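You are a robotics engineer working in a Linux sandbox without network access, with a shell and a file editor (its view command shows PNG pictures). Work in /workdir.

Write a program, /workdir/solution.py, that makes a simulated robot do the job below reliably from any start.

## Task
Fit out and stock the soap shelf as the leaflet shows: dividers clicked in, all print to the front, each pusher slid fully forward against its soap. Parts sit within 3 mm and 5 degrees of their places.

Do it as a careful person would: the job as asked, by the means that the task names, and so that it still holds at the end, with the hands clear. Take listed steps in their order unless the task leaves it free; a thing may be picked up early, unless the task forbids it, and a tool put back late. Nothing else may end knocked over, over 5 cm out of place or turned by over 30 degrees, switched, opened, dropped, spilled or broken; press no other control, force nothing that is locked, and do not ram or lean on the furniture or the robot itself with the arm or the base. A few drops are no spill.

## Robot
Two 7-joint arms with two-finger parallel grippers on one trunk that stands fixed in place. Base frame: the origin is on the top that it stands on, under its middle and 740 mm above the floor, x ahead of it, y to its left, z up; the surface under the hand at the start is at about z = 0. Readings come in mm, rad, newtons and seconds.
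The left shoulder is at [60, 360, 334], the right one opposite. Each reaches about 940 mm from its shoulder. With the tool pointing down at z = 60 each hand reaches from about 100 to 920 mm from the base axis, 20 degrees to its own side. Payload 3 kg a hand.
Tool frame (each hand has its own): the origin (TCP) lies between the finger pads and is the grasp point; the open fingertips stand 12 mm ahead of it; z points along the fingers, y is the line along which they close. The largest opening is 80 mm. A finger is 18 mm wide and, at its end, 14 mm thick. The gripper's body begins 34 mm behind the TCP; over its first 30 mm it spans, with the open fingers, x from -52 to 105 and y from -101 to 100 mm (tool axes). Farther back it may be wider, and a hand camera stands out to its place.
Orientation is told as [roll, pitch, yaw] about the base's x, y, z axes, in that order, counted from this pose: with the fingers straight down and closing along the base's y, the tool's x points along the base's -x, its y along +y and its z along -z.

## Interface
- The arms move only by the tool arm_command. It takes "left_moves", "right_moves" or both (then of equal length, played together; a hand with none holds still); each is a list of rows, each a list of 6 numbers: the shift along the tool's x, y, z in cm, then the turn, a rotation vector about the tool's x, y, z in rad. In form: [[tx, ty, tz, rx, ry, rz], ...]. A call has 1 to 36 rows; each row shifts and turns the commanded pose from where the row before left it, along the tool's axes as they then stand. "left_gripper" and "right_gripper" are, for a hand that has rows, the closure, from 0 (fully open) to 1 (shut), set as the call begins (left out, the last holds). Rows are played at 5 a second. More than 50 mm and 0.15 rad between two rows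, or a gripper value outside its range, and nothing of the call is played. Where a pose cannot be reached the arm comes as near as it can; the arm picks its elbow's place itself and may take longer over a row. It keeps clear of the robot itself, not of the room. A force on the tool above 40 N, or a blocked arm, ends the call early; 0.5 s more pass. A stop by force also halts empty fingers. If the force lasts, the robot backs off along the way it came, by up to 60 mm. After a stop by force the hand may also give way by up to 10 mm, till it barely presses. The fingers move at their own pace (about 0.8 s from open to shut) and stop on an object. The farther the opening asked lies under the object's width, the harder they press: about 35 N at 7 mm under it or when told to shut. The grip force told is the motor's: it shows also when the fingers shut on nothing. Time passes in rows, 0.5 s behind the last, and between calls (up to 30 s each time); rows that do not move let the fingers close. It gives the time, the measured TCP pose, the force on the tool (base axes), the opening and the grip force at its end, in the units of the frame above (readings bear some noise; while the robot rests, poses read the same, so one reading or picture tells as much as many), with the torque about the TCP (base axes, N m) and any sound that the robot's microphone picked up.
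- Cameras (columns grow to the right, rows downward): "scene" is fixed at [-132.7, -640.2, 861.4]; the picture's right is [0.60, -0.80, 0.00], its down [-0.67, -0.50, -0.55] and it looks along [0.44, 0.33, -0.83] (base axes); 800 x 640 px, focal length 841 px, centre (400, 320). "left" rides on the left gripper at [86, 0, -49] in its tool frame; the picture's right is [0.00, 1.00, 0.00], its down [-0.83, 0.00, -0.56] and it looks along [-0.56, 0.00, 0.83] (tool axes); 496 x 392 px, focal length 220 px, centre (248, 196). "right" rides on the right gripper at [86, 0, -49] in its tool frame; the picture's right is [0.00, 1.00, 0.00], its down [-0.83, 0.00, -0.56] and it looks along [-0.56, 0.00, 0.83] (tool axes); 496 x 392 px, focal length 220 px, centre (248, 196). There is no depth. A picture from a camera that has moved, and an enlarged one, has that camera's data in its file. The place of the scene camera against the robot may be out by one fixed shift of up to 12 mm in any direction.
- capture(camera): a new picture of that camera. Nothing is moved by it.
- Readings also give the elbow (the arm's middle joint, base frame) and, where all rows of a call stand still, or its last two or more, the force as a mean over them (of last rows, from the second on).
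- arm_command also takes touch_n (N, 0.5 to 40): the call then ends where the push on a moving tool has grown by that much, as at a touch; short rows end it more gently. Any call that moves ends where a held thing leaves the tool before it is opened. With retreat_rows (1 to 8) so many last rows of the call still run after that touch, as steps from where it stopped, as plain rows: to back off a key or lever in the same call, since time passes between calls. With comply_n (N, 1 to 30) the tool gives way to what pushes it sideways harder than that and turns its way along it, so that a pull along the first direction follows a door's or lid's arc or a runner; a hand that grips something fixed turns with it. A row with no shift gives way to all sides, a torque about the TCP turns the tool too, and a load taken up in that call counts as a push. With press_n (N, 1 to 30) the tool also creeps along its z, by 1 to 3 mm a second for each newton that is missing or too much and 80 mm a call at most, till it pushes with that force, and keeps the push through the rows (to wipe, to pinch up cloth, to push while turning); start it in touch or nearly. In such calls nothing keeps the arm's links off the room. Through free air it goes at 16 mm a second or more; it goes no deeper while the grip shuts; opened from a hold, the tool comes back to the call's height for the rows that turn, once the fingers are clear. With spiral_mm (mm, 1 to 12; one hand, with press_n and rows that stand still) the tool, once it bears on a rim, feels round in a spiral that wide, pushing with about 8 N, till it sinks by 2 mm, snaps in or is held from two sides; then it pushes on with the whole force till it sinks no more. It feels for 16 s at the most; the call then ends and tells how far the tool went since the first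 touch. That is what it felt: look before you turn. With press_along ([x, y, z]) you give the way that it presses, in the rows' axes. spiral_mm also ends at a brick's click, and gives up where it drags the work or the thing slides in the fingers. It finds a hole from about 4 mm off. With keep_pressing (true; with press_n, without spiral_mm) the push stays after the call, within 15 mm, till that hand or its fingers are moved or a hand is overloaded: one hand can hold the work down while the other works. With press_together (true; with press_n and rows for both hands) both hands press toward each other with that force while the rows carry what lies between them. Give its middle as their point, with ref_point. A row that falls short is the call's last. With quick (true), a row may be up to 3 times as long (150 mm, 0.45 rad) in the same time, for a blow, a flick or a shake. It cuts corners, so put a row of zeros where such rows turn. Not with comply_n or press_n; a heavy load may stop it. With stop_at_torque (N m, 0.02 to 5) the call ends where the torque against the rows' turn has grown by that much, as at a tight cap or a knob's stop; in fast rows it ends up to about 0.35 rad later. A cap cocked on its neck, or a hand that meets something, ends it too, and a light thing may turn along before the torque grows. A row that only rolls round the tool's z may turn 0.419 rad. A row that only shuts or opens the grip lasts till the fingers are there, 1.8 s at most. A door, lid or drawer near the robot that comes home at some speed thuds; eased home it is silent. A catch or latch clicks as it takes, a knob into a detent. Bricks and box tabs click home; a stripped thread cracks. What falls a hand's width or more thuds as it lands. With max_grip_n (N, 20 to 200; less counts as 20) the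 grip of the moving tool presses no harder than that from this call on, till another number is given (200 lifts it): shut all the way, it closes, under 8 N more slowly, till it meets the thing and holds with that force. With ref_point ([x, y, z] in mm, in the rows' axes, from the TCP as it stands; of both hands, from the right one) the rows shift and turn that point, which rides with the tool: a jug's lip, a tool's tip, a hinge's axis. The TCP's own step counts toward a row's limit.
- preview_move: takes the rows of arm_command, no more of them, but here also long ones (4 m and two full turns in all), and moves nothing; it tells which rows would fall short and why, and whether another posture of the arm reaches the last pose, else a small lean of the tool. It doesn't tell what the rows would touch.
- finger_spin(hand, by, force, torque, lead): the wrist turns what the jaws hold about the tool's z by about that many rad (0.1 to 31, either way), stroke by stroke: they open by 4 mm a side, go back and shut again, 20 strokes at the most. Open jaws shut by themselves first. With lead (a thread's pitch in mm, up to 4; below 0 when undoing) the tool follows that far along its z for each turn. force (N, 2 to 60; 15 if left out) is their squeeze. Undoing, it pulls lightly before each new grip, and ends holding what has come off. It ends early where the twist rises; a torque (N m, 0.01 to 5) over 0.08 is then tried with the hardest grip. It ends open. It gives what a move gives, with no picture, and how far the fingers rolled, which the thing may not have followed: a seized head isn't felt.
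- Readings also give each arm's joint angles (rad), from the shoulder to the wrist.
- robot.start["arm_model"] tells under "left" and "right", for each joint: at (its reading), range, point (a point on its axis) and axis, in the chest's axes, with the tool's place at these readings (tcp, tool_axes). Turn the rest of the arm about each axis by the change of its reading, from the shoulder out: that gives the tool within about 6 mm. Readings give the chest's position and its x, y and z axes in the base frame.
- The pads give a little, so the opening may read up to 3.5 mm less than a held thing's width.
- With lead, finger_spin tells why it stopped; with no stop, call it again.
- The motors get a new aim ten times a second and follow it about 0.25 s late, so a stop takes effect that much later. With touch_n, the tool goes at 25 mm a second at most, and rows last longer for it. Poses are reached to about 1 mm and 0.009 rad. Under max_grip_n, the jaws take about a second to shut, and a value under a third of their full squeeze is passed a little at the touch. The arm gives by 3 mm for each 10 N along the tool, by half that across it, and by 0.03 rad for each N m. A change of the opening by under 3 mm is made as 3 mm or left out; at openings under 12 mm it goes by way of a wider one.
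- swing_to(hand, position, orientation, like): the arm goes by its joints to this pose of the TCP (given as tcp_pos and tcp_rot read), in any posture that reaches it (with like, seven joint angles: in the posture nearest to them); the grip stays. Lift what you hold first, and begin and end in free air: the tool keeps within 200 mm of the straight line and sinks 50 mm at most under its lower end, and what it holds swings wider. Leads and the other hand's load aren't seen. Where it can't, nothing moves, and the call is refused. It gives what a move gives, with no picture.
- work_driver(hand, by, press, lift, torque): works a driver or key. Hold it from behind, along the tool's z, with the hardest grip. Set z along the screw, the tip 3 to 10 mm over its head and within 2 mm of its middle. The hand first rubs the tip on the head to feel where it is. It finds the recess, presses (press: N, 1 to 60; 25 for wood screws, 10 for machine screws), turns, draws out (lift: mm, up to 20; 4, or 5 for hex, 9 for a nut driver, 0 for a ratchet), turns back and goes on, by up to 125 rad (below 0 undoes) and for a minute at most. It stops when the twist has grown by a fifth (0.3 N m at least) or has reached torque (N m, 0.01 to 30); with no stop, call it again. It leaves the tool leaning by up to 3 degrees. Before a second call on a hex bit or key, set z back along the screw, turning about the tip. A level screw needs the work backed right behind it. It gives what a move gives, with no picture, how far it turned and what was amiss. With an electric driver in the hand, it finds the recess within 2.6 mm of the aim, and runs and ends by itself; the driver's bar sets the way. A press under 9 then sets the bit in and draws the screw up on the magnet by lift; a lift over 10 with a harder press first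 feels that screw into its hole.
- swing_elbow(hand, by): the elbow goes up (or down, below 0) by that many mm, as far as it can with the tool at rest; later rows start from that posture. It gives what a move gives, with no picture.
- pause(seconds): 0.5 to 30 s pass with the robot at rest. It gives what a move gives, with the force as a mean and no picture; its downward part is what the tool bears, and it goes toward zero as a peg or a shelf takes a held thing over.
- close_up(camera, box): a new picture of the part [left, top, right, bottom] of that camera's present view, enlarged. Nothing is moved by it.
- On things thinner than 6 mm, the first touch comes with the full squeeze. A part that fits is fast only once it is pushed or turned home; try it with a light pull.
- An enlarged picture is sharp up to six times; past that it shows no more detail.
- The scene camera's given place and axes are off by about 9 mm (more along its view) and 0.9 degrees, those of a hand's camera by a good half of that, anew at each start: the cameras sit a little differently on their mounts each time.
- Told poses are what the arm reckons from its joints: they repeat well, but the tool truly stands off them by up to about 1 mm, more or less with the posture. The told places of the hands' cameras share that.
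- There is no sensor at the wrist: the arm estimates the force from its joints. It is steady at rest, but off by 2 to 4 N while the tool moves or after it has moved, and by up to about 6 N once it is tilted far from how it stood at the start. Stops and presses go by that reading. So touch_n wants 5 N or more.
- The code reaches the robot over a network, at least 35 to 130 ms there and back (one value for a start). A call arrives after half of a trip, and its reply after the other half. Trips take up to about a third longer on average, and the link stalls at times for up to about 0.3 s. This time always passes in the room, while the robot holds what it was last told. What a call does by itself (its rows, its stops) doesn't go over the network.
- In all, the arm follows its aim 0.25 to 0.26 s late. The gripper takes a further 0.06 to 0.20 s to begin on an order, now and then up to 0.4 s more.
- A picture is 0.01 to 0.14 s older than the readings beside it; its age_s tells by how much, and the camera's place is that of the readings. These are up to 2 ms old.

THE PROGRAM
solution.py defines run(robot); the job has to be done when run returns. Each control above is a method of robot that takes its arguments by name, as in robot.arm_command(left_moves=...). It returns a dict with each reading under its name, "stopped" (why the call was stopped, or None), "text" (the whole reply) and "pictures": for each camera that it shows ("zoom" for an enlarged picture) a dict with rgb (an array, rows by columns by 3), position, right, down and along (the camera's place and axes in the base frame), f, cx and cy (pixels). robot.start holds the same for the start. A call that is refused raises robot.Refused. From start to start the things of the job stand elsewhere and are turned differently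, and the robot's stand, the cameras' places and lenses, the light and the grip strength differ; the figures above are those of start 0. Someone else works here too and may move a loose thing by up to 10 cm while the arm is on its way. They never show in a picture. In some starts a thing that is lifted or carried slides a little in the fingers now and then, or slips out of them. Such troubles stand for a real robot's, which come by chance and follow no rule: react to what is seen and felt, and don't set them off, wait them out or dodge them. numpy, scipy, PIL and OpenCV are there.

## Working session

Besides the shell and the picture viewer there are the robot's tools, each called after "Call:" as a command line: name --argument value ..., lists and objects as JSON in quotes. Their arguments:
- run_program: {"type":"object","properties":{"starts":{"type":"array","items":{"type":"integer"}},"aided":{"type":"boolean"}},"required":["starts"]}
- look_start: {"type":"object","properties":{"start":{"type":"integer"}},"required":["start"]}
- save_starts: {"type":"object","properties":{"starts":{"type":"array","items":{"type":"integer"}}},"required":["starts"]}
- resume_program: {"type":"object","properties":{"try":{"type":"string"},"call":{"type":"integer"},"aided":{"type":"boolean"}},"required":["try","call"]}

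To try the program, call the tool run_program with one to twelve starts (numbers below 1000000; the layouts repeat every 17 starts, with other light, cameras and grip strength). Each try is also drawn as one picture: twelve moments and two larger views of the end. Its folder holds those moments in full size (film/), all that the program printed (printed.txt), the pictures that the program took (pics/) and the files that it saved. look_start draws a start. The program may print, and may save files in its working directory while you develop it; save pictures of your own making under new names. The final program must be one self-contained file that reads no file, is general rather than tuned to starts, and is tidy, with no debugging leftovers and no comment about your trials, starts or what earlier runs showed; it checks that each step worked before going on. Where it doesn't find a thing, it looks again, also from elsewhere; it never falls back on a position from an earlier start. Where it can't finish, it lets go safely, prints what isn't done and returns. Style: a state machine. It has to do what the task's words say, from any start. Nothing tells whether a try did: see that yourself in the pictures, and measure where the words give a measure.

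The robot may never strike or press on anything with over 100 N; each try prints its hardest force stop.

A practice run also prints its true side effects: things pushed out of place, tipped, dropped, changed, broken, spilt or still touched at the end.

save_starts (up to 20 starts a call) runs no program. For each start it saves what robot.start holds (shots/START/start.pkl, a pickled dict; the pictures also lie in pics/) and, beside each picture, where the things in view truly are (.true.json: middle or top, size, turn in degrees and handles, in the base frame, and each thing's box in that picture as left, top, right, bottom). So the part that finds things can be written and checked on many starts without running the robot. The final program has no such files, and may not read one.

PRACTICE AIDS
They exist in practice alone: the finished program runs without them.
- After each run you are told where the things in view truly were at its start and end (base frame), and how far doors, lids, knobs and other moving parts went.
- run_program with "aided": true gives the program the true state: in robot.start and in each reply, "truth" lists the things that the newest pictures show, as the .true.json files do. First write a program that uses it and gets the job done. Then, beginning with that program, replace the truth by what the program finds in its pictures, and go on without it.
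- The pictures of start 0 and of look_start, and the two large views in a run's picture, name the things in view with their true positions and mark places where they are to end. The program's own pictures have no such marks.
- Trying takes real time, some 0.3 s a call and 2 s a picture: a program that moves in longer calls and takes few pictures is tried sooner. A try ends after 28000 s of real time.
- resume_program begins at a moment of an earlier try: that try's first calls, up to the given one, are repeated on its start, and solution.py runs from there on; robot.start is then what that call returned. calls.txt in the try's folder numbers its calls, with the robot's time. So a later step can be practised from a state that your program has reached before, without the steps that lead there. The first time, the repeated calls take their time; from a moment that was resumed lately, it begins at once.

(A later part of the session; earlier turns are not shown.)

Call:
run_program --starts '[462,463,464,465,466,467,468,469,470,471,472,473]' --aided true

```text
start 462: the program ran to its end; ended at 1402 s after 932 calls; force stops 0; side effects: none; picture: runs/065_start462/film.png
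truly, at the start (base frame, mm): front stop middle [368.0, -548.0, 27.0], turned -83.0 degrees; rose soap ticket middle [289.0, -558.0, 21.0], turned -83.0 degrees; rose soap box middle [342.0, 213.0, 44.0], turned -92.0 degrees; rose soap box middle [320.0, 77.0, 44.0], turned 116.0 degrees; front stop middle [408.0, -543.0, 27.0], turned -83.0 degrees; lemon soap ticket middle [329.0, -553.0, 21.0], turned -83.0 degrees; lemon soap box middle [130.0, 41.0, 44.0], turned 48.0 degrees; front stop middle [448.0, -538.0, 27.0], turned -83.0 degrees; ocean soap ticket middle [249.0, -563.0, 21.0], turned -83.0 degrees; ocean soap box middle [350.0, 311.0, 44.0], turned 87.0 degrees; offer sign middle [468.0, 151.0, 82.0], turned -97.0 degrees; divider middle [350.0, -327.0, 30.0], turned -95.0 degrees; divider middle [347.0, -362.0, 30.0], turned -95.0 degrees; divider middle [344.0, -398.0, 30.0], turned -95.0 degrees; divider middle [341.0, -434.0, 30.0], turned -95.0 degrees; left pusher middle [407.0, -84.0, 44.0], slid to -0.0 (shut 0.0, open 118.0)
truly, at the end (base frame, mm): front stop middle [273.0, -83.0, 35.0], turned -90.0 degrees; rose soap ticket middle [234.0, -83.0, 29.0], turned -90.0 degrees; rose soap box middle [294.0, -85.0, 60.0], turned -90.0 degrees; rose soap box middle [326.0, -85.0, 60.0], turned -90.0 degrees; front stop middle [273.0, -216.0, 35.0], turned -89.0 degrees; lemon soap ticket middle [235.0, -150.0, 29.0], turned -90.0 degrees; lemon soap box middle [326.0, -149.0, 60.0], turned -90.0 degrees; lemon soap box middle [294.0, -149.0, 60.0], turned -90.0 degrees; front stop middle [272.0, -150.0, 35.0], turned -90.0 degrees; ocean soap ticket middle [234.0, -216.0, 29.0], turned -90.0 degrees; ocean soap box middle [326.0, -217.0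, 60.0], turned -90.0 degrees; ocean soap box middle [294.0, -214.0, 60.0], turned -90.0 degrees; offer sign middle [434.0, -149.0, 90.0], turned -90.0 degrees; divider middle [350.0, -117.0, 38.0], turned -90.0 degrees; divider middle [350.0, -51.0, 38.0], turned -90.0 degrees; divider middle [350.0, -249.0, 38.0], turned -90.0 degrees
truly, parts that move: left pusher slides from 0 (shut) to 118 (open) mm: -0 at the start, -0 to -0 on the way, 0 at the end; middle pusher slides from 0 (shut) to 118 (open) mm: 0 at the start, 0 to 0 on the way, 0 at the end; right pusher slides from 0 (shut) to 118 (open) mm: 0 at the start, 0 to 0 on the way, 0 at the end
The shelf is fitted out and stocked.

start 463: the program ran to its end; ended at 5173 s after 2693 calls; force stops 0; side effects: none; picture: runs/065_start463/film.png
truly, at the start (base frame, mm): front stop middle [273.0, -568.0, 27.0], turned -94.0 degrees; rose soap ticket middle [193.0, -563.0, 21.0], turned -94.0 degrees; rose soap box middle [94.0, -22.0, 44.0], turned -69.0 degrees; rose soap box middle [448.0, -151.0, 44.0], turned 131.0 degrees; front stop middle [313.0, -571.0, 27.0], turned -94.0 degrees; lemon soap ticket middle [233.0, -566.0, 21.0], turned -94.0 degrees; lemon soap box middle [282.0, 248.0, 44.0], turned 13.0 degrees; front stop middle [353.0, -574.0, 27.0], turned -94.0 degrees; ocean soap ticket middle [153.0, -560.0, 21.0], turned -94.0 degrees; ocean soap box middle [410.0, 244.0, 44.0], turned 101.0 degrees; offer sign middle [423.0, 81.0, 82.0], turned -97.0 degrees; divider middle [343.0, -366.0, 30.0], turned -99.0 degrees; divider middle [338.0, -401.0, 30.0], turned -99.0 degrees; divider middle [332.0, -437.0, 30.0], turned -99.0 degrees; divider middle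 [327.0, -472.0, 30.0], turned -99.0 degrees; leaflet middle [600.0, -186.0, 133.0], turned -93.0 degrees
truly, at the end (base frame, mm): front stop middle [222.0, -200.0, 35.0], turned -90.0 degrees; rose soap ticket middle [184.0, -135.0, 29.0], turned -90.0 degrees; rose soap box middle [244.0, -134.0, 60.0], turned -90.0 degrees; front stop middle [224.0, -266.0, 35.0], turned -90.0 degrees; lemon soap ticket middle [233.0, -566.0, 21.0], turned -94.0 degrees; lemon soap box middle [244.0, -200.0, 60.0], turned -90.0 degrees; lemon soap box middle [276.0, -199.0, 60.0], turned -90.0 degrees; front stop middle [222.0, -134.0, 35.0], turned -90.0 degrees; ocean soap ticket middle [158.0, -269.0, 1.0], turned -90.0 degrees; ocean soap box middle [276.0, -267.0, 60.0], turned -90.0 degrees; ocean soap box middle [244.0, -266.0, 60.0], turned -90.0 degrees; offer sign middle [423.0, 81.0, 82.0], turned -97.0 degrees; divider middle [300.0, -101.0, 38.0], turned -90.0 degrees; divider middle [300.0, -299.0, 38.0], turned -90.0 degrees; divider middle [300.0, -233.0, 38.0], turned -90.0 degrees; divider middle [300.0, -167.0, 38.0], turned -90.0 degrees
truly, parts that move: left pusher slides from 0 (shut) to 118 (open) mm: 0 at the start, 0 to 0 on the way, 0 at the end; middle pusher slides from 0 (shut) to 118 (open) mm: 0 at the start, 0 to 0 on the way, 0 at the end; right pusher slides from 0 (shut) to 118 (open) mm: 0 at the start, 0 to 0 on the way, 0 at the end
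Not done: ocean ticket, lemon ticket, sign

start 464: the program ran to its end; ended at 1257 s after 823 calls; force stops 0; side effects: none; picture: runs/065_start464/film.png
truly, at the start (base frame, mm): front stop middle [333.0, -230.0, 27.0], turned -91.0 degrees; rose soap box middle [454.0, 627.0, 44.0], turned 131.0 degrees; rose soap box middle [243.0, 320.0, 44.0], turned 17.0 degrees; front stop middle [373.0, -231.0, 27.0], turned -91.0 degrees; lemon soap box middle [404.0, 426.0, 44.0], turned 150.0 degrees; lemon soap box middle [295.0, 432.0, 44.0], turned -122.0 degrees; front stop middle [413.0, -231.0, 27.0], turned -91.0 degrees; ocean soap box middle [216.0, 405.0, 44.0], turned -9.0 degrees; ocean soap box middle [319.0, 545.0, 44.0], turned 104.0 degrees; offer sign middle [551.0, 408.0, 82.0], turned -83.0 degrees; divider middle [351.0, -19.0, 30.0], turned -83.0 degrees; divider middle [355.0, -55.0, 30.0], turned -83.0 degrees; divider middle [359.0, -91.0, 30.0], turned -83.0 degrees; divider middle [363.0, -127.0, 30.0], turned -83.0 degrees; leaflet middle [606.0, 42.0, 133.0], turned -90.0 degrees; sign holder middle [550.0, 408.0, 16.0], turned -83.0 degrees
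truly, at the end (base frame, mm): front stop middle [273.0, 151.0, 35.0], turned -90.0 degrees; rose soap ticket middle [233.0, 216.0, 29.0], turned -90.0 degrees; rose soap box middle [326.0, 214.0, 60.0], turned -90.0 degrees; rose soap box middle [294.0, 216.0, 60.0], turned -90.0 degrees; front stop middle [273.0, 217.0, 35.0], turned -90.0 degrees; lemon soap ticket middle [233.0, 151.0, 29.0], turned -90.0 degrees; lemon soap box middle [294.0, 150.0, 60.0], turned -90.0 degrees; lemon soap box middle [326.0, 151.0, 60.0], turned -90.0 degrees; front stop middle [272.0, 84.0, 35.0], turned -90.0 degrees; ocean soap ticket middle [234.0, 84.0, 29.0], turned -90.0 degrees; ocean soap box middle [326.0, 84.0, 60.0], turned -90.0 degrees; ocean soap box middle [294.0, 85.0, 60.0], turned -90.0 degrees; offer sign middle [433.0, 149.0, 90.0], turned -90.0 degrees; divider middle [350.0, 51.0, 38.0], turned -90.0 degrees; divider middle [350.0, 117.0, 38.0], turned -90.0 degrees; divider middle [350.0, 183.0, 38.0], turned -90.0 degrees
truly, parts that move: right pusher slides from 0 (shut) to 118 (open) mm: -0 at the start, -0 to 58 on the way, 58 at the end; left pusher slides from 0 (shut) to 118 (open) mm: -0 at the start, -0 to 58 on the way, 58 at the end; middle pusher slides from 0 (shut) to 118 (open) mm: -0 at the start, -0 to 58 on the way, 58 at the end
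The shelf is fitted out and stocked.

start 465: the program ran to its end; ended at 1481 s after 925 calls; force stops 1, the hardest at 40 N; side effects: none; picture: runs/065_start465/film.png
truly, at the start (base frame, mm): front stop middle [258.0, -587.0, 27.0], turned -77.0 degrees; rose soap ticket middle [180.0, -604.0, 21.0], turned -77.0 degrees; front stop middle [297.0, -578.0, 27.0], turned -77.0 degrees; lemon soap ticket middle [219.0, -595.0, 21.0], turned -77.0 degrees; lemon soap box middle [484.0, -8.0, 44.0], turned -103.0 degrees; front stop middle [336.0, -569.0, 27.0], turned -77.0 degrees; ocean soap ticket middle [141.0, -613.0, 21.0], turned -77.0 degrees; ocean soap box middle [92.0, 29.0, 44.0], turned -53.0 degrees; ocean soap box middle [80.0, 129.0, 44.0], turned -92.0 degrees; offer sign middle [376.0, 111.0, 82.0], turned -85.0 degrees; divider middle [309.0, -376.0, 30.0], turned -91.0 degrees; divider middle [309.0, -412.0, 30.0], turned -91.0 degrees; divider middle [309.0, -448.0, 30.0], turned -91.0 degrees; divider middle [308.0, -484.0, 30.0], turned -91.0 degrees; leaflet middle [562.0, -333.0, 133.0], turned -92.0 degrees; left pusher middle [357.0, -134.0, 44.0], slid to -0.0 (shut 0.0, open 118.0)
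truly, at the end (base frame, mm): front stop middle [224.0, -266.0, 35.0], turned -90.0 degrees; rose soap ticket middle [184.0, -134.0, 29.0], turned -90.0 degrees; rose soap box middle [276.0, -133.0, 60.0], turned -90.0 degrees; rose soap box middle [244.0, -134.0, 60.0], turned -90.0 degrees; front stop middle [222.0, -200.0, 35.0], turned -90.0 degrees; lemon soap ticket middle [184.0, -201.0, 29.0], turned -89.0 degrees; lemon soap box middle [276.0, -199.0, 60.0], turned -90.0 degrees; lemon soap box middle [244.0, -201.0, 60.0], turned -90.0 degrees; front stop middle [223.0, -134.0, 35.0], turned -90.0 degrees; ocean soap ticket middle [184.0, -267.0, 29.0], turned -89.0 degrees; ocean soap box middle [276.0, -266.0, 60.0], turned -90.0 degrees; ocean soap box middle [244.0, -266.0, 60.0], turned -90.0 degrees; offer sign middle [383.0, -200.0, 90.0], turned -90.0 degrees; divider middle [300.0, -101.0, 38.0], turned -90.0 degrees; divider middle [300.0, -299.0, 38.0], turned -90.0 degrees; divider middle [300.0, -167.0, 38.0], turned -90.0 degrees
truly, parts that move: left pusher slides from 0 (shut) to 118 (open) mm: -0 at the start, -0 to -0 on the way, 0 at the end; middle pusher slides from 0 (shut) to 118 (open) mm: 0 at the start, 0 to 0 on the way, 0 at the end; right pusher slides from 0 (shut) to 118 (open) mm: 0 at the start, 0 to 0 on the way, 0 at the end
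The shelf is fitted out and stocked.

start 466: the program ran to its end; ended at 1751 s after 1060 calls; force stops 0; side effects: none; picture: runs/065_start466/film.png
truly, at the start (base frame, mm): front stop middle [278.0, -553.0, 27.0], turned -97.0 degrees; rose soap ticket middle [199.0, -543.0, 21.0], turned -97.0 degrees; rose soap box middle [144.0, 23.0, 44.0], turned 22.0 degrees; rose soap box middle [200.0, 261.0, 44.0], turned -11.0 degrees; front stop middle [318.0, -558.0, 27.0], turned -97.0 degrees; lemon soap ticket middle [239.0, -548.0, 21.0], turned -97.0 degrees; lemon soap box middle [470.0, 63.0, 44.0], turned -62.0 degrees; front stop middle [358.0, -563.0, 27.0], turned -97.0 degrees; ocean soap ticket middle [159.0, -538.0, 21.0], turned -97.0 degrees; ocean soap box middle [156.0, -52.0, 44.0], turned 146.0 degrees; ocean soap box middle [159.0, 126.0, 44.0], turned -42.0 degrees; divider middle [368.0, -336.0, 30.0], turned -86.0 degrees; divider middle [370.0, -372.0, 30.0], turned -86.0 degrees; divider middle [372.0, -408.0, 30.0], turned -86.0 degrees; divider middle [374.0, -444.0, 30.0], turned -86.0 degrees; leaflet middle [614.0, -307.0, 133.0], turned -89.0 degrees
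truly, at the end (base frame, mm): front stop middle [272.0, -217.0, 35.0], turned -89.0 degrees; rose soap ticket middle [232.0, -85.0, 29.0], turned -90.0 degrees; rose soap box middle [292.0, -84.0, 60.0], turned -90.0 degrees; front stop middle [270.0, -84.0, 35.0], turned -90.0 degrees; lemon soap ticket middle [233.0, -151.0, 29.0], turned -89.0 degrees; lemon soap box middle [325.0, -150.0, 60.0], turned -90.0 degrees; lemon soap box middle [293.0, -151.0, 60.0], turned -90.0 degrees; front stop middle [272.0, -150.0, 35.0], turned -90.0 degrees; ocean soap ticket middle [232.0, -217.0, 29.0], turned -90.0 degrees; ocean soap box middle [293.0, -216.0, 60.0], turned -90.0 degrees; ocean soap box middle [325.0, -216.0, 60.0], turned -90.0 degrees; offer sign middle [432.0, -150.0, 90.0], turned -89.0 degrees; divider middle [349.0, -249.0, 38.0], turned -90.0 degrees; divider middle [349.0, -183.0, 38.0], turned -89.0 degrees; divider middle [348.0, -117.0, 38.0], turned -90.0 degrees; ticket holder middle [257.0, -550.0, 8.0], turned -97.0 degrees
truly, parts that move: right pusher slides from 0 (shut) to 118 (open) mm: 0 at the start, 0 to 0 on the way, 0 at the end; left pusher slides from 0 (shut) to 118 (open) mm: 0 at the start, 0 to 0 on the way, 0 at the end; middle pusher slides from 0 (shut) to 118 (open) mm: 0 at the start, 0 to 0 on the way, 0 at the end
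The shelf is fitted out and stocked.

start 467: the program ran to its end; ended at 1393 s after 895 calls; force stops 0; side effects: none; picture: runs/065_start467/film.png
truly, at the start (base frame, mm): front stop middle [379.0, -422.0, 27.0], turned -89.0 degrees; rose soap ticket middle [299.0, -424.0, 21.0], turned -89.0 degrees; rose soap box middle [338.0, 454.0, 44.0], turned -42.0 degrees; rose soap box middle [498.0, -61.0, 44.0], turned 86.0 degrees; front stop middle [419.0, -421.0, 27.0], turned -89.0 degrees; lemon soap ticket middle [339.0, -423.0, 21.0], turned -89.0 degrees; lemon soap box middle [235.0, 368.0, 44.0], turned 43.0 degrees; lemon soap box middle [156.0, 145.0, 44.0], turned 4.0 degrees; front stop middle [459.0, -420.0, 27.0], turned -89.0 degrees; ocean soap ticket middle [259.0, -424.0, 21.0], turned -89.0 degrees; ocean soap box middle [239.0, 240.0, 44.0], turned 87.0 degrees; ocean soap box middle [321.0, 227.0, 44.0], turned 144.0 degrees; offer sign middle [467.0, 196.0, 82.0], turned -119.0 degrees; divider middle [323.0, -215.0, 30.0], turned -81.0 degrees; divider middle [329.0, -250.0, 30.0], turned -81.0 degrees; divider middle [334.0, -286.0, 30.0], turned -81.0 degrees
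truly, at the end (base frame, mm): front stop middle [273.0, 15.0, 35.0], turned -90.0 degrees; rose soap ticket middle [234.0, 16.0, 29.0], turned -90.0 degrees; rose soap box middle [294.0, 15.0, 60.0], turned -90.0 degrees; rose soap box middle [325.0, 17.0, 60.0], turned -90.0 degrees; front stop middle [271.0, -50.0, 35.0], turned -90.0 degrees; lemon soap ticket middle [233.0, -50.0, 29.0], turned -90.0 degrees; lemon soap box middle [326.0, -50.0, 60.0], turned -90.0 degrees; lemon soap box middle [294.0, -50.0, 60.0], turned -90.0 degrees; front stop middle [273.0, -115.0, 35.0], turned -90.0 degrees; ocean soap ticket middle [234.0, -116.0, 29.0], turned -89.0 degrees; ocean soap box middle [326.0, -116.0, 60.0], turned -90.0 degrees; ocean soap box middle [294.0, -115.0, 60.0], turned -90.0 degrees; offer sign middle [434.0, -49.0, 90.0], turned -90.0 degrees; divider middle [350.0, -149.0, 38.0], turned -90.0 degrees; divider middle [350.0, -83.0, 38.0], turned -90.0 degrees; divider middle [350.0, -17.0, 38.0], turned -90.0 degrees
The shelf is fitted out and stocked.

start 468: the program ran to its end; ended at 1524 s after 971 calls; force stops 0; side effects: none; picture: runs/065_start468/film.png
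truly, at the start (base frame, mm): rose soap box middle [309.0, 506.0, 44.0], turned 52.0 degrees; rose soap box middle [421.0, 637.0, 44.0], turned 46.0 degrees; lemon soap box middle [234.0, 353.0, 44.0], turned 85.0 degrees; lemon soap box middle [353.0, 316.0, 44.0], turned -43.0 degrees; front stop middle [359.0, -227.0, 27.0], turned -80.0 degrees; ocean soap ticket middle [162.0, -260.0, 21.0], turned -80.0 degrees; ocean soap box middle [601.0, 336.0, 44.0], turned -172.0 degrees; ocean soap box middle [306.0, 419.0, 44.0], turned -126.0 degrees; offer sign middle [449.0, 393.0, 82.0], turned -82.0 degrees; divider middle [352.0, -17.0, 30.0], turned -96.0 degrees; divider middle [348.0, -53.0, 30.0], turned -96.0 degrees; divider middle [345.0, -89.0, 30.0], turned -96.0 degrees; divider middle [341.0, -125.0, 30.0], turned -96.0 degrees; leaflet middle [602.0, 83.0, 133.0], turned -93.0 degrees; right pusher middle [407.0, 84.0, 44.0], slid to -0.0 (shut 0.0, open 118.0); sign holder middle [448.0, 393.0, 16.0], turned -82.0 degrees
truly, at the end (base frame, mm): front stop middle [272.0, 84.0, 35.0], turned -90.0 degrees; rose soap ticket middle [233.0, 215.0, 29.0], turned -90.0 degrees; rose soap box middle [326.0, 217.0, 60.0], turned -90.0 degrees; rose soap box middle [294.0, 215.0, 60.0], turned -90.0 degrees; front stop middle [271.0, 149.0, 35.0], turned -90.0 degrees; lemon soap ticket middle [233.0, 149.0, 29.0], turned -90.0 degrees; lemon soap box middle [326.0, 149.0, 60.0], turned -90.0 degrees; lemon soap box middle [294.0, 150.0, 60.0], turned -90.0 degrees; front stop middle [273.0, 215.0, 35.0], turned -90.0 degrees; ocean soap ticket middle [234.0, 84.0, 29.0], turned -90.0 degrees; ocean soap box middle [326.0, 84.0, 60.0], turned -90.0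 degrees; ocean soap box middle [294.0, 85.0, 60.0], turned -90.0 degrees; offer sign middle [434.0, 149.0, 90.0], turned -90.0 degrees; divider middle [350.0, 51.0, 38.0], turned -90.0 degrees; divider middle [350.0, 117.0, 38.0], turned -90.0 degrees; divider middle [350.0, 183.0, 38.0], turned -90.0 degrees
truly, parts that move: right pusher slides from 0 (shut) to 118 (open) mm: -0 at the start, -0 to 58 on the way, 58 at the end; middle pusher slides from 0 (shut) to 118 (open) mm: -0 at the start, -0 to 58 on the way, 58 at the end; left pusher slides from 0 (shut) to 118 (open) mm: -0 at the start, -0 to 58 on the way, 58 at the end
The shelf is fitted out and stocked.

start 469: the program ran to its end; ended at 1998 s after 1290 calls; force stops 0; side effects: none; picture: runs/065_start469/film.png
truly, at the start (base frame, mm): front stop middle [337.0, -363.0, 27.0], turned -85.0 degrees; rose soap ticket middle [257.0, -369.0, 21.0], turned -85.0 degrees; rose soap box middle [213.0, 384.0, 44.0], turned -98.0 degrees; front stop middle [377.0, -359.0, 27.0], turned -85.0 degrees; lemon soap ticket middle [297.0, -366.0, 21.0], turned -85.0 degrees; lemon soap box middle [485.0, -23.0, 44.0], turned 64.0 degrees; front stop middle [417.0, -356.0, 27.0], turned -85.0 degrees; ocean soap ticket middle [217.0, -373.0, 21.0], turned -85.0 degrees; ocean soap box middle [298.0, 233.0, 44.0], turned 28.0 degrees; ocean soap box middle [517.0, 427.0, 44.0], turned -26.0 degrees; offer sign middle [425.0, 375.0, 82.0], turned -99.0 degrees; divider middle [229.0, -129.0, 30.0], turned -89.0 degrees; divider middle [230.0, -165.0, 30.0], turned -89.0 degrees; divider middle [231.0, -201.0, 30.0], turned -89.0 degrees; divider middle [231.0, -237.0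, 30.0], turned -89.0 degrees; leaflet middle [655.0, 57.0, 133.0], turned -92.0 degrees
truly, at the end (base frame, mm): front stop middle [272.0, 117.0, 35.0], turned -90.0 degrees; rose soap ticket middle [233.0, 117.0, 29.0], turned -90.0 degrees; rose soap box middle [293.0, 117.0, 60.0], turned -90.0 degrees; rose soap box middle [325.0, 117.0, 60.0], turned -90.0 degrees; front stop middle [272.0, 51.0, 35.0], turned -90.0 degrees; lemon soap ticket middle [233.0, 50.0, 29.0], turned -90.0 degrees; lemon soap box middle [325.0, 52.0, 60.0], turned -90.0 degrees; lemon soap box middle [293.0, 51.0, 60.0], turned -90.0 degrees; front stop middle [272.0, -15.0, 35.0], turned -90.0 degrees; ocean soap ticket middle [233.0, -16.0, 29.0], turned -90.0 degrees; ocean soap box middle [325.0, -15.0, 60.0], turned -90.0 degrees; ocean soap box middle [293.0, -15.0, 60.0], turned -90.0 degrees; offer sign middle [433.0, 51.0, 90.0], turned -90.0 degrees; divider middle [349.0, -48.0, 38.0], turned -90.0 degrees; divider middle [349.0, 18.0, 38.0], turned -90.0 degrees; divider middle [349.0, 84.0, 38.0], turned -90.0 degrees
truly, parts that move: left pusher slides from 0 (shut) to 118 (open) mm: -0 at the start, -0 to -0 on the way, -0 at the end
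The shelf is fitted out and stocked.

start 470: the program ran to its end; ended at 1370 s after 904 calls; force stops 0; side effects: none; picture: runs/065_start470/film.png
truly, at the start (base frame, mm): front stop middle [336.0, -451.0, 27.0], turned -73.0 degrees; rose soap ticket middle [260.0, -474.0, 21.0], turned -73.0 degrees; rose soap box middle [69.0, 210.0, 44.0], turned -87.0 degrees; rose soap box middle [608.0, 273.0, 44.0], turned -175.0 degrees; front stop middle [375.0, -439.0, 27.0], turned -73.0 degrees; lemon soap ticket middle [298.0, -462.0, 21.0], turned -73.0 degrees; lemon soap box middle [328.0, 134.0, 44.0], turned -165.0 degrees; lemon soap box middle [535.0, 193.0, 44.0], turned -83.0 degrees; front stop middle [413.0, -428.0, 27.0], turned -73.0 degrees; ocean soap ticket middle [221.0, -485.0, 21.0], turned -73.0 degrees; ocean soap box middle [206.0, 174.0, 44.0], turned 156.0 degrees; ocean soap box middle [290.0, 438.0, 44.0], turned -69.0 degrees; offer sign middle [429.0, 249.0, 82.0], turned -89.0 degrees; divider middle [330.0, -231.0, 30.0], turned -96.0 degrees; divider middle [326.0, -266.0, 30.0], turned -96.0 degrees; divider middle [322.0, -302.0, 30.0], turned -96.0 degrees
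truly, at the end (base frame, mm): front stop middle [273.0, -50.0, 35.0], turned -90.0 degrees; rose soap ticket middle [234.0, 17.0, 29.0], turned -90.0 degrees; rose soap box middle [325.0, 17.0, 60.0], turned -90.0 degrees; rose soap box middle [293.0, 17.0, 60.0], turned -90.0 degrees; front stop middle [272.0, 16.0, 35.0], turned -90.0 degrees; lemon soap ticket middle [234.0, -50.0, 29.0], turned -90.0 degrees; lemon soap box middle [293.0, -50.0, 60.0], turned -90.0 degrees; lemon soap box middle [325.0, -50.0, 60.0], turned -90.0 degrees; front stop middle [273.0, -116.0, 35.0], turned -90.0 degrees; ocean soap ticket middle [233.0, -116.0, 29.0], turned -90.0 degrees; ocean soap box middle [294.0, -115.0, 60.0], turned -90.0 degrees; ocean soap box middle [326.0, -117.0, 60.0], turned -90.0 degrees; offer sign middle [434.0, -50.0, 90.0], turned -90.0 degrees; divider middle [350.0, -149.0, 38.0], turned -90.0 degrees; divider middle [349.0, -83.0, 38.0], turned -90.0 degrees; divider middle [349.0, -17.0, 38.0], turned -90.0 degrees
The shelf is fitted out and stocked.

start 471: the program ran to its end; ended at 1514 s after 956 calls; force stops 0; side effects: none; picture: runs/065_start471/film.png
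truly, at the start (base frame, mm): front stop middle [320.0, -568.0, 27.0], turned -103.0 degrees; rose soap ticket middle [242.0, -550.0, 21.0], turned -103.0 degrees; rose soap box middle [567.0, 177.0, 44.0], turned 30.0 degrees; rose soap box middle [279.0, 89.0, 44.0], turned 62.0 degrees; front stop middle [359.0, -577.0, 27.0], turned -103.0 degrees; lemon soap ticket middle [281.0, -559.0, 21.0], turned -103.0 degrees; lemon soap box middle [113.0, 177.0, 44.0], turned -11.0 degrees; lemon soap box middle [482.0, 75.0, 44.0], turned 3.0 degrees; front stop middle [398.0, -586.0, 27.0], turned -103.0 degrees; ocean soap ticket middle [203.0, -541.0, 21.0], turned -103.0 degrees; ocean soap box middle [291.0, 342.0, 44.0], turned -10.0 degrees; ocean soap box middle [197.0, 8.0, 44.0], turned -18.0 degrees; offer sign middle [428.0, 172.0, 82.0], turned -91.0 degrees; divider middle [292.0, -318.0, 30.0], turned -102.0 degrees; divider middle [284.0, -353.0, 30.0], turned -102.0 degrees; divider middle [276.0, -388.0, 30.0], turned -102.0 degrees
truly, at the end (base frame, mm): front stop middle [272.0, -84.0, 35.0], turned -90.0 degrees; rose soap ticket middle [232.0, -84.0, 29.0], turned -90.0 degrees; rose soap box middle [293.0, -84.0, 60.0], turned -90.0 degrees; rose soap box middle [325.0, -85.0, 60.0], turned -90.0 degrees; front stop middle [273.0, -216.0, 35.0], turned -90.0 degrees; lemon soap ticket middle [234.0, -150.0, 29.0], turned -89.0 degrees; lemon soap box middle [326.0, -150.0, 60.0], turned -90.0 degrees; lemon soap box middle [294.0, -150.0, 60.0], turned -90.0 degrees; front stop middle [271.0, -150.0, 35.0], turned -90.0 degrees; ocean soap ticket middle [233.0, -217.0, 29.0], turned -90.0 degrees; ocean soap box middle [294.0, -216.0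, 60.0], turned -90.0 degrees; ocean soap box middle [326.0, -216.0, 60.0], turned -90.0 degrees; offer sign middle [434.0, -150.0, 90.0], turned -90.0 degrees; divider middle [349.0, -116.0, 38.0], turned -90.0 degrees; divider middle [349.0, -50.0, 38.0], turned -90.0 degrees; divider middle [350.0, -182.0, 38.0], turned -90.0 degrees
The shelf is fitted out and stocked.

start 472: the program ran to its end; ended at 1661 s after 1056 calls; force stops 0; side effects: none; picture: runs/065_start472/film.png
truly, at the start (base frame, mm): front stop middle [364.0, -342.0, 27.0], turned -81.0 degrees; rose soap ticket middle [285.0, -355.0, 21.0], turned -81.0 degrees; rose soap box middle [56.0, 208.0, 44.0], turned -166.0 degrees; rose soap box middle [269.0, 407.0, 44.0], turned -32.0 degrees; front stop middle [404.0, -335.0, 27.0], turned -81.0 degrees; lemon soap ticket middle [325.0, -348.0, 21.0], turned -81.0 degrees; lemon soap box middle [388.0, 246.0, 44.0], turned -172.0 degrees; lemon soap box middle [241.0, 312.0, 44.0], turned 116.0 degrees; front stop middle [443.0, -328.0, 27.0], turned -81.0 degrees; ocean soap ticket middle [246.0, -361.0, 21.0], turned -81.0 degrees; ocean soap box middle [164.0, 219.0, 44.0], turned 73.0 degrees; ocean soap box middle [431.0, 468.0, 44.0], turned -39.0 degrees; offer sign middle [583.0, 295.0, 82.0], turned -74.0 degrees; divider middle [307.0, -119.0, 30.0], turned -75.0 degrees; divider middle [316.0, -154.0, 30.0], turned -75.0 degrees; divider middle [326.0, -189.0, 30.0], turned -75.0 degrees
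truly, at the end (base frame, mm): front stop middle [271.0, 117.0, 35.0], turned -90.0 degrees; rose soap ticket middle [234.0, 116.0, 29.0], turned -90.0 degrees; rose soap box middle [326.0, 115.0, 60.0], turned -90.0 degrees; rose soap box middle [294.0, 116.0, 60.0], turned -90.0 degrees; front stop middle [273.0, 51.0, 35.0], turned -90.0 degrees; lemon soap ticket middle [234.0, 50.0, 29.0], turned -90.0 degrees; lemon soap box middle [326.0, 51.0, 60.0], turned -90.0 degrees; lemon soap box middle [294.0, 50.0, 60.0], turned -90.0 degrees; front stop middle [273.0, -16.0, 35.0], turned -90.0 degrees; ocean soap ticket middle [233.0, -16.0, 29.0], turned -90.0 degrees; ocean soap box middle [326.0, -15.0, 60.0], turned -90.0 degrees; ocean soap box middle [294.0, -16.0, 60.0], turned -90.0 degrees; offer sign middle [434.0, 50.0, 90.0], turned -90.0 degrees; divider middle [350.0, -49.0, 38.0], turned -90.0 degrees; divider middle [350.0, 17.0, 38.0], turned -90.0 degrees; divider middle [350.0, 83.0, 38.0], turned -90.0 degrees
The shelf is fitted out and stocked.

start 473: the program ran to its end; ended at 1474 s after 959 calls; force stops 0; side effects: none; picture: runs/065_start473/film.png
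truly, at the start (base frame, mm): front stop middle [371.0, -340.0, 27.0], turned -77.0 degrees; rose soap ticket middle [294.0, -358.0, 21.0], turned -77.0 degrees; rose soap box middle [244.0, 427.0, 44.0], turned -52.0 degrees; rose soap box middle [490.0, 16.0, 44.0], turned -100.0 degrees; front stop middle [410.0, -330.0, 27.0], turned -77.0 degrees; lemon soap ticket middle [333.0, -349.0, 21.0], turned -77.0 degrees; lemon soap box middle [286.0, 299.0, 44.0], turned 119.0 degrees; front stop middle [449.0, -321.0, 27.0], turned -77.0 degrees; ocean soap ticket middle [255.0, -368.0, 21.0], turned -77.0 degrees; ocean soap box middle [435.0, 418.0, 44.0], turned 18.0 degrees; offer sign middle [361.0, 280.0, 82.0], turned -90.0 degrees; divider middle [305.0, -120.0, 30.0], turned -99.0 degrees; divider middle [299.0, -156.0, 30.0], turned -99.0 degrees; divider middle [293.0, -191.0, 30.0], turned -99.0 degrees; divider middle [287.0, -227.0, 30.0], turned -99.0 degrees; leaflet middle [640.0, -40.0, 133.0], turned -90.0 degrees
truly, at the end (base frame, mm): front stop middle [271.0, 116.0, 35.0], turned -90.0 degrees; rose soap ticket middle [232.0, 115.0, 29.0], turned -90.0 degrees; rose soap box middle [325.0, 116.0, 60.0], turned -90.0 degrees; rose soap box middle [293.0, 116.0, 60.0], turned -90.0 degrees; front stop middle [272.0, 51.0, 35.0], turned -90.0 degrees; lemon soap ticket middle [233.0, 50.0, 29.0], turned -90.0 degrees; lemon soap box middle [293.0, 51.0, 60.0], turned -90.0 degrees; lemon soap box middle [325.0, 49.0, 60.0], turned -90.0 degrees; front stop middle [272.0, -16.0, 35.0], turned -89.0 degrees; ocean soap ticket middle [232.0, -16.0, 29.0], turned -90.0 degrees; ocean soap box middle [325.0, -16.0, 60.0], turned -90.0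 degrees; ocean soap box middle [293.0, -17.0, 60.0], turned -90.0 degrees; offer sign middle [433.0, 51.0, 90.0], turned -90.0 degrees; divider middle [349.0, 149.0, 38.0], turned -90.0 degrees; divider middle [349.0, -49.0, 38.0], turned -90.0 degrees; divider middle [349.0, 17.0, 38.0], turned -90.0 degrees
truly, parts that move: left pusher slides from 0 (shut) to 118 (open) mm: -0 at the start, -0 to -0 on the way, -0 at the end
The shelf is fitted out and stocked.
```

```bash
cd /workdir; grep -a -n "TROUBLE\|STUCK\|  plan ocean ticket\|drag \|^== dislodge\|^== search" runs/065_start463/log.txt | cut -c1-190 | tail -60
```

```text
1465:  plan ocean ticket [ 175. -268.] ocean ticket cost 52.1 [('left', 'X/Y o2.6 l12 a9', 0, 50), ('right', 'z/y o9 l0 a0', 0, 0), ('left', 'Z/y o4 l0 a6', 5, 31)]
1474:  plan ocean ticket [ 175. -268.] ocean ticket cost 61.0 [('right', 'X/Y o2.6 l12 a9', 0, 50), ('left', 'x/Z o13 l0 a0', 0, 0), ('right', 'X/y o13 l0 a9', 0, 0), ('left', 'Z/y o4 l0 a6'
1484:TROUBLE no grip has served for the ocean ticket
1522:  plan ocean ticket [ 175. -268.] ocean ticket cost 52.0 [('left', 'X/Y o2.6 l12 a9', 0, 50), ('right', 'z/y o9 l0 a0', 0, 0), ('left', 'Z/y o4 l0 a6', 5, 31)]
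1531:  plan ocean ticket [ 175. -268.] ocean ticket cost 60.9 [('right', 'X/Y o2.6 l12 a9', 0, 50), ('left', 'x/Z o13 l0 a0', 0, 0), ('right', 'X/y o13 l0 a9', 0, 0), ('left', 'Z/y o4 l0 a6'
1541:TROUBLE no grip has served for the ocean ticket
1578:  plan ocean ticket [ 175. -268.] ocean ticket cost 52.0 [('left', 'X/Y o2.6 l12 a9', 0, 50), ('right', 'z/y o9 l0 a0', 0, 0), ('left', 'Z/y o4 l0 a6', 5, 31)]
1587:  plan ocean ticket [ 175. -268.] ocean ticket cost 61.0 [('right', 'X/Y o2.6 l12 a9', 0, 50), ('left', 'x/Z o13 l0 a0', 0, 0), ('right', 'X/y o13 l0 a9', 0, 0), ('left', 'Z/y o4 l0 a6'
1596:TROUBLE no grip has served for the ocean ticket
1625:  plan ocean ticket [ 175. -268.] ocean ticket cost 52.0 [('left', 'X/Y o2.6 l12 a9', 0, 50), ('right', 'z/y o9 l0 a0', 0, 0), ('left', 'Z/y o4 l0 a6', 5, 31)]
1632:  plan ocean ticket [ 175. -268.] ocean ticket cost 60.9 [('right', 'X/Y o2.6 l12 a9', 0, 50), ('left', 'x/Z o13 l0 a0', 0, 0), ('right', 'X/y o13 l0 a9', 0, 0), ('left', 'Z/y o4 l0 a6'
1643:TROUBLE no grip has served for the ocean ticket
1679:  plan ocean ticket [ 175. -268.] ocean ticket cost 52.0 [('left', 'X/Y o2.6 l12 a9', 0, 50), ('right', 'z/y o9 l0 a0', 0, 0), ('left', 'Z/y o4 l0 a6', 5, 31)]
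1688:  plan ocean ticket [ 175. -268.] ocean ticket cost 60.9 [('right', 'X/Y o2.6 l12 a9', 0, 50), ('left', 'x/Z o13 l0 a0', 0, 0), ('right', 'X/y o13 l0 a9', 0, 0), ('left', 'Z/y o4 l0 a6'
1698:TROUBLE no grip has served for the ocean ticket
1736:  plan ocean ticket [ 175. -268.] ocean ticket cost 52.0 [('left', 'X/Y o2.6 l12 a9', 0, 50), ('right', 'z/y o9 l0 a0', 0, 0), ('left', 'Z/y o4 l0 a6', 5, 31)]
1745:  plan ocean ticket [ 175. -268.] ocean ticket cost 61.0 [('right', 'X/Y o2.6 l12 a9', 0, 50), ('left', 'x/Z o13 l0 a0', 0, 0), ('right', 'X/y o13 l0 a9', 0, 0), ('left', 'Z/y o4 l0 a6'
1754:TROUBLE no grip has served for the ocean ticket
1783:  plan ocean ticket [ 175. -268.] ocean ticket cost 52.0 [('left', 'X/Y o2.6 l12 a9', 0, 50), ('right', 'z/y o9 l0 a0', 0, 0), ('left', 'Z/y o4 l0 a6', 5, 31)]
1790:  plan ocean ticket [ 175. -268.] ocean ticket cost 60.9 [('right', 'X/Y o2.6 l12 a9', 0, 50), ('left', 'x/Z o13 l0 a0', 0, 0), ('right', 'X/y o13 l0 a9', 0, 0), ('left', 'Z/y o4 l0 a6'
1800:TROUBLE no grip has served for the ocean ticket
1838:  plan ocean ticket [ 175. -268.] ocean ticket cost 52.0 [('left', 'X/Y o2.6 l12 a9', 0, 50), ('right', 'z/y o9 l0 a0', 0, 0), ('left', 'Z/y o4 l0 a6', 5, 31)]
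1846:  plan ocean ticket [ 175. -268.] ocean ticket cost 60.9 [('right', 'X/Y o2.6 l12 a9', 0, 50), ('left', 'x/Z o13 l0 a0', 0, 0), ('right', 'X/y o13 l0 a9', 0, 0), ('left', 'Z/y o4 l0 a6'
1857:TROUBLE no grip has served for the ocean ticket
1891:  plan ocean ticket [ 175. -268.] ocean ticket cost 52.0 [('left', 'X/Y o2.6 l12 a9', 0, 50), ('right', 'z/y o9 l0 a0', 0, 0), ('left', 'Z/y o4 l0 a6', 5, 31)]
1900:  plan ocean ticket [ 175. -268.] ocean ticket cost 60.9 [('right', 'X/Y o2.6 l12 a9', 0, 50), ('left', 'x/Z o13 l0 a0', 0, 0), ('right', 'X/y o13 l0 a9', 0, 0), ('left', 'Z/y o4 l0 a6'
1915:TROUBLE no grip has served for the ocean ticket
1952:  plan ocean ticket [ 175. -268.] ocean ticket cost 52.0 [('left', 'X/Y o2.6 l12 a9', 0, 50), ('right', 'z/y o9 l0 a0', 0, 0), ('left', 'Z/y o4 l0 a6', 5, 31)]
1959:  plan ocean ticket [ 175. -268.] ocean ticket cost 60.9 [('right', 'X/Y o2.6 l12 a9', 0, 50), ('left', 'x/Z o13 l0 a0', 0, 0), ('right', 'X/y o13 l0 a9', 0, 0), ('left', 'Z/y o4 l0 a6'
1970:TROUBLE no grip has served for the ocean ticket
2008:  plan ocean ticket [ 175. -268.] ocean ticket cost 52.0 [('left', 'X/Y o2.6 l12 a9', 0, 50), ('right', 'z/y o9 l0 a0', 0, 0), ('left', 'Z/y o4 l0 a6', 5, 31)]
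2017:  plan ocean ticket [ 175. -268.] ocean ticket cost 61.0 [('right', 'X/Y o2.6 l12 a9', 0, 50), ('left', 'x/Z o13 l0 a0', 0, 0), ('right', 'X/y o13 l0 a9', 0, 0), ('left', 'Z/y o4 l0 a6'
2026:TROUBLE no grip has served for the ocean ticket
2055:  plan ocean ticket [ 175. -268.] ocean ticket cost 52.0 [('left', 'X/Y o2.6 l12 a9', 0, 50), ('right', 'z/y o9 l0 a0', 0, 0), ('left', 'Z/y o4 l0 a6', 5, 31)]
2062:  plan ocean ticket [ 175. -268.] ocean ticket cost 60.9 [('right', 'X/Y o2.6 l12 a9', 0, 50), ('left', 'x/Z o13 l0 a0', 0, 0), ('right', 'X/y o13 l0 a9', 0, 0), ('left', 'Z/y o4 l0 a6'
2072:TROUBLE no grip has served for the ocean ticket
2110:  plan ocean ticket [ 175. -268.] ocean ticket cost 52.0 [('left', 'X/Y o2.6 l12 a9', 0, 50), ('right', 'z/y o9 l0 a0', 0, 0), ('left', 'Z/y o4 l0 a6', 5, 31)]
2119:  plan ocean ticket [ 175. -268.] ocean ticket cost 60.9 [('right', 'X/Y o2.6 l12 a9', 0, 50), ('left', 'x/Z o13 l0 a0', 0, 0), ('right', 'X/y o13 l0 a9', 0, 0), ('left', 'Z/y o4 l0 a6'
2129:TROUBLE no grip has served for the ocean ticket
2166:  plan ocean ticket [ 175. -268.] ocean ticket cost 52.1 [('left', 'X/Y o2.6 l12 a9', 0, 50), ('right', 'z/y o9 l0 a0', 0, 0), ('left', 'Z/y o4 l0 a6', 5, 31)]
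2175:  plan ocean ticket [ 175. -268.] ocean ticket cost 61.0 [('right', 'X/Y o2.6 l12 a9', 0, 50), ('left', 'x/Z o13 l0 a0', 0, 0), ('right', 'X/y o13 l0 a9', 0, 0), ('left', 'Z/y o4 l0 a6'
2184:TROUBLE no grip has served for the ocean ticket
2222:  plan ocean ticket [ 175. -268.] ocean ticket cost 52.0 [('left', 'X/Y o2.6 l12 a9', 0, 50), ('right', 'z/y o9 l0 a0', 0, 0), ('left', 'Z/y o4 l0 a6', 5, 31)]
2231:  plan ocean ticket [ 175. -268.] ocean ticket cost 61.0 [('right', 'X/Y o2.6 l12 a9', 0, 50), ('left', 'x/Z o13 l0 a0', 0, 0), ('right', 'X/y o13 l0 a9', 0, 0), ('left', 'Z/y o4 l0 a6'
2240:TROUBLE no grip has served for the ocean ticket
2277:  plan ocean ticket [ 175. -268.] ocean ticket cost 52.0 [('left', 'X/Y o2.6 l12 a9', 0, 50), ('right', 'z/y o9 l0 a0', 0, 0), ('left', 'Z/y o4 l0 a6', 5, 31)]
2285:  plan ocean ticket [ 175. -268.] ocean ticket cost 61.0 [('right', 'X/Y o2.6 l12 a9', 0, 50), ('left', 'x/Z o13 l0 a0', 0, 0), ('right', 'X/y o13 l0 a9', 0, 0), ('left', 'Z/y o4 l0 a6'
2292:TROUBLE no grip has served for the ocean ticket
2329:  plan ocean ticket [ 175. -268.] ocean ticket cost 52.0 [('left', 'X/Y o2.6 l12 a9', 0, 50), ('right', 'z/y o9 l0 a0', 0, 0), ('left', 'Z/y o4 l0 a6', 5, 31)]
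2338:  plan ocean ticket [ 175. -268.] ocean ticket cost 61.0 [('right', 'X/Y o2.6 l12 a9', 0, 50), ('left', 'x/Z o13 l0 a0', 0, 0), ('right', 'X/y o13 l0 a9', 0, 0), ('left', 'Z/y o4 l0 a6'
2348:TROUBLE no grip has served for the ocean ticket
2386:  plan ocean ticket [ 175. -268.] ocean ticket cost 52.0 [('left', 'X/Y o2.6 l12 a9', 0, 50), ('right', 'z/y o9 l0 a0', 0, 0), ('left', 'Z/y o4 l0 a6', 5, 31)]
2395:  plan ocean ticket [ 175. -268.] ocean ticket cost 61.0 [('right', 'X/Y o2.6 l12 a9', 0, 50), ('left', 'x/Z o13 l0 a0', 0, 0), ('right', 'X/y o13 l0 a9', 0, 0), ('left', 'Z/y o4 l0 a6'
2406:TROUBLE no grip has served for the ocean ticket
2442:  plan ocean ticket [ 175. -268.] ocean ticket cost 52.1 [('left', 'X/Y o2.6 l12 a9', 0, 50), ('right', 'z/y o9 l0 a0', 0, 0), ('left', 'Z/y o4 l0 a6', 5, 31)]
2451:  plan ocean ticket [ 175. -268.] ocean ticket cost 61.0 [('right', 'X/Y o2.6 l12 a9', 0, 50), ('left', 'x/Z o13 l0 a0', 0, 0), ('right', 'X/y o13 l0 a9', 0, 0), ('left', 'Z/y o4 l0 a6'
2460:TROUBLE no grip has served for the ocean ticket
2498:  plan ocean ticket [ 175. -268.] ocean ticket cost 52.1 [('left', 'X/Y o2.6 l12 a9', 0, 50), ('right', 'z/y o9 l0 a0', 0, 0), ('left', 'Z/y o4 l0 a6', 5, 31)]
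2507:  plan ocean ticket [ 175. -268.] ocean ticket cost 61.0 [('right', 'X/Y o2.6 l12 a9', 0, 50), ('left', 'x/Z o13 l0 a0', 0, 0), ('right', 'X/y o13 l0 a9', 0, 0), ('left', 'Z/y o4 l0 a6'
2516:TROUBLE no grip has served for the ocean ticket
```

```bash
cd /workdir; for r in runs/065_start4*; do echo $r $(grep -a -c TROUBLE $r/log.txt) $(grep -a "^== report" $r/log.txt | sed 's/.*real/real/'); done; grep -a -h TROUBLE runs/065_start4{62,64,65,66,67,68,69,70,71,72,73}/log.txt | sort | uniq -c
```

```text
runs/065_start462 0 real=1081
runs/065_start463 30 real=3666
runs/065_start464 0 real=1060
runs/065_start465 0 real=1304
runs/065_start466 3 real=1316
runs/065_start467 1 real=1088
runs/065_start468 1 real=1244
runs/065_start469 2 real=1449
runs/065_start470 0 real=1106
runs/065_start471 0 real=1206
runs/065_start472 2 real=1258
runs/065_start473 0 real=1195
      1 TROUBLE the divider has slipped out of the left hand
      2 TROUBLE the lemon soap has slipped out of the right hand
      1 TROUBLE the lemon ticket has slipped out of the left hand
      1 TROUBLE the lemon ticket has slipped out of the right hand
      1 TROUBLE the ocean soap has slipped out of the right hand
      1 TROUBLE the rose soap has slipped out of the right hand
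      2 TROUBLE the sign is not where it was
```

```bash
cd /workdir; ln=$(grep -a -n "TROUBLE" runs/065_start463/log.txt | head -1 | cut -d: -f1); grep -a -n "TROUBLE" runs/065_start463/log.txt | head -3;  sed -n "$((ln-6)),$((ln+75))p" runs/065_start463/log.txt | grep -av "^    swing\|paint\|fit .* review" | cut -c1-200
```

```text
633:TROUBLE the rose ticket has slipped out of the right hand
687:TROUBLE the rose ticket has slipped out of the right hand
839:TROUBLE the ocean ticket has slipped out of the left hand
TROUBLE the rose ticket has slipped out of the right hand
PRINT the rose ticket has slipped out of the right hand; trying again
== recover  call 619 t=972 real=859
== next_step  call 620 t=977 real=860
== search  call 620 t=977 real=860
   hunt [(0.84, 0.93), (0.84, 0.93), (0.84, 0.92), (0.84, 0.95), (0.0, 0.36), (-0.03, 0.44), (0.84, 0.93), (0.84, 0.93), (-1.95, 0.48), (-0.34, 0.0), (-0.16, 0.19)]
   fit 108 hunt sup 0.95 n 1000 d [-0.49  0.05 -0.17] [  1.3  67.6 -19.2]
   orient rose ticket [nan  0. nan  0.] [np.int64(0), np.int64(2)]
   TRUE rose ticket d [-0.5 -0.2 -0.1] tilt 90 believed 90.0 
  found rose ticket (array([478.2, -90.3,   1.5]), 149.9)
   fit 109 shelf sup 0.86 n 994 d [-0.14 -1.09 -1.03] [-0.   0.  -1.2]
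   hunt [(0.8, 0.92), (0.8, 0.92), (0.8, 0.93), (0.8, 0.91), (0.8, 0.92), (0.8, 0.91), (-0.06, 0.08), (-0.1, 0.21), (0.8, 0.93), (-0.33, 0.0)]
   fit 115 hunt sup 0.93 n 1000 d [ 0.12  0.18 -0.16] [-3.2 -2.6  2. ]
   orient rose ticket [nan  0. nan  0.] [np.int64(0), np.int64(2)]
   TRUE rose ticket d [-0.5 -0.4  0.1] tilt 90 believed 90.0 
  found rose ticket (array([478.4, -90.3,   1.5]), 111.2)
== next_step  call 657 t=1031 real=900
== choose  call 657 t=1031 real=900
  plan rose ticket [478. -90.] rose ticket cost 19.5 [('right', 'X/Y o2.6 l-12 a-9', 0, 125), ('left', 'Z/Y o9 l-17 a0', 0, 113)]
== approach  call 657 t=1031 real=923
   fit 116 resting rose ticket sup 0.97 n 217 d [1.36 0.11 0.95] [  0.1 -15.7   1.5]
   orient rose ticket [nan nan] [np.int64(0), np.int64(1)]
== grasp  call 666 t=1056 real=930
    glide r [469.5 -84.7  30.6] err [-0.8 -0.5  0.1] [3. 5. 5.] F [ 2.  1. -1.] w 67.9  
   fit 117 resting rose ticket sup 0.96 n 227 d [ 1.15 -0.05  0.25] [ 0.2 -8.4  0.3]
    glide r [469.2 -84.7  21.6] err [ 0.3  0.1 -0.5] [ 0.  0. -2.] F [2. 1. 0.] w 67.9  
    glide r [469.2 -84.7  11. ] err [-0. -0.  3.] [ 0.  0. -2.] F [1. 0. 6.] w 67.9 {'touch_n': 7} 
   closed 51.1 [3.4 1.8 5. ] [ 0.13  0.34 -0.02  0.    0.    0.  ]
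    glide r [469.3 -84.3  44. ] err [-0.9  0.3 -2.7] [0. 0. 0.] F [ 1.  2. -2.] w 51.1  
    glide r [469.3 -84.3 139. ] err [-0.1 -0.4  0.2] [0. 0. 0.] F [ 2.  2. -1.] w 51.1  
== hold  call 673 t=1068 real=936
   TRUE rose ticket d [ 0.3 -0.4 -1. ] tilt 90 believed 90.0 
   fit 118 held rose ticket sup 0.92 n 237 d [ 1.03  0.08 -0.57] [0.3 0.3 1.9]
   fit 119 wide rose ticket sup 0.98 n 237 d [ 1.02  0.09 -0.61] [-0.1  0.   2.1]
   orient rose ticket [nan nan] [np.int64(0), np.int64(1)]
== show  call 674 t=1068 real=937
   meetings 35 [7.3, 7.1, 6.3, 6.5, 8.0, 11.1, 6.7, 6.7, 5.2, 9.1, 6.2, 12.0]
TROUBLE the rose ticket has slipped out of the right hand
PRINT the rose ticket has slipped out of the right hand; trying again
== recover  call 677 t=1072 real=941
== next_step  call 678 t=1077 real=942
== search  call 678 t=1077 real=942
   hunt [(0.8, 0.87), (0.8, 0.87), (0.82, 0.88), (0.82, 0.93), (0.82, 0.91), (0.81, 0.89), (-0.01, 0.65), (-0.01, 0.64), (-1.69, 0.0), (-0.33, 1.0), (-0.78, 0.19)]
   fit 120 hunt sup 0.93 n 1015 d [-0.39  0.22  0.37] [44.4 23.8  7. ]
   orient rose ticket [nan nan  0.  1.] [3]
   TRUE rose ticket d [0.5 1.  0.1] tilt 90 believed 90.0 
  found rose ticket (array([521.9, 146.1,   1.5]), -19.0)
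   fit 121 stand sup 0.98 n 813 d [-2.74  0.02  1.21] [-0.   0.   3.7]
```

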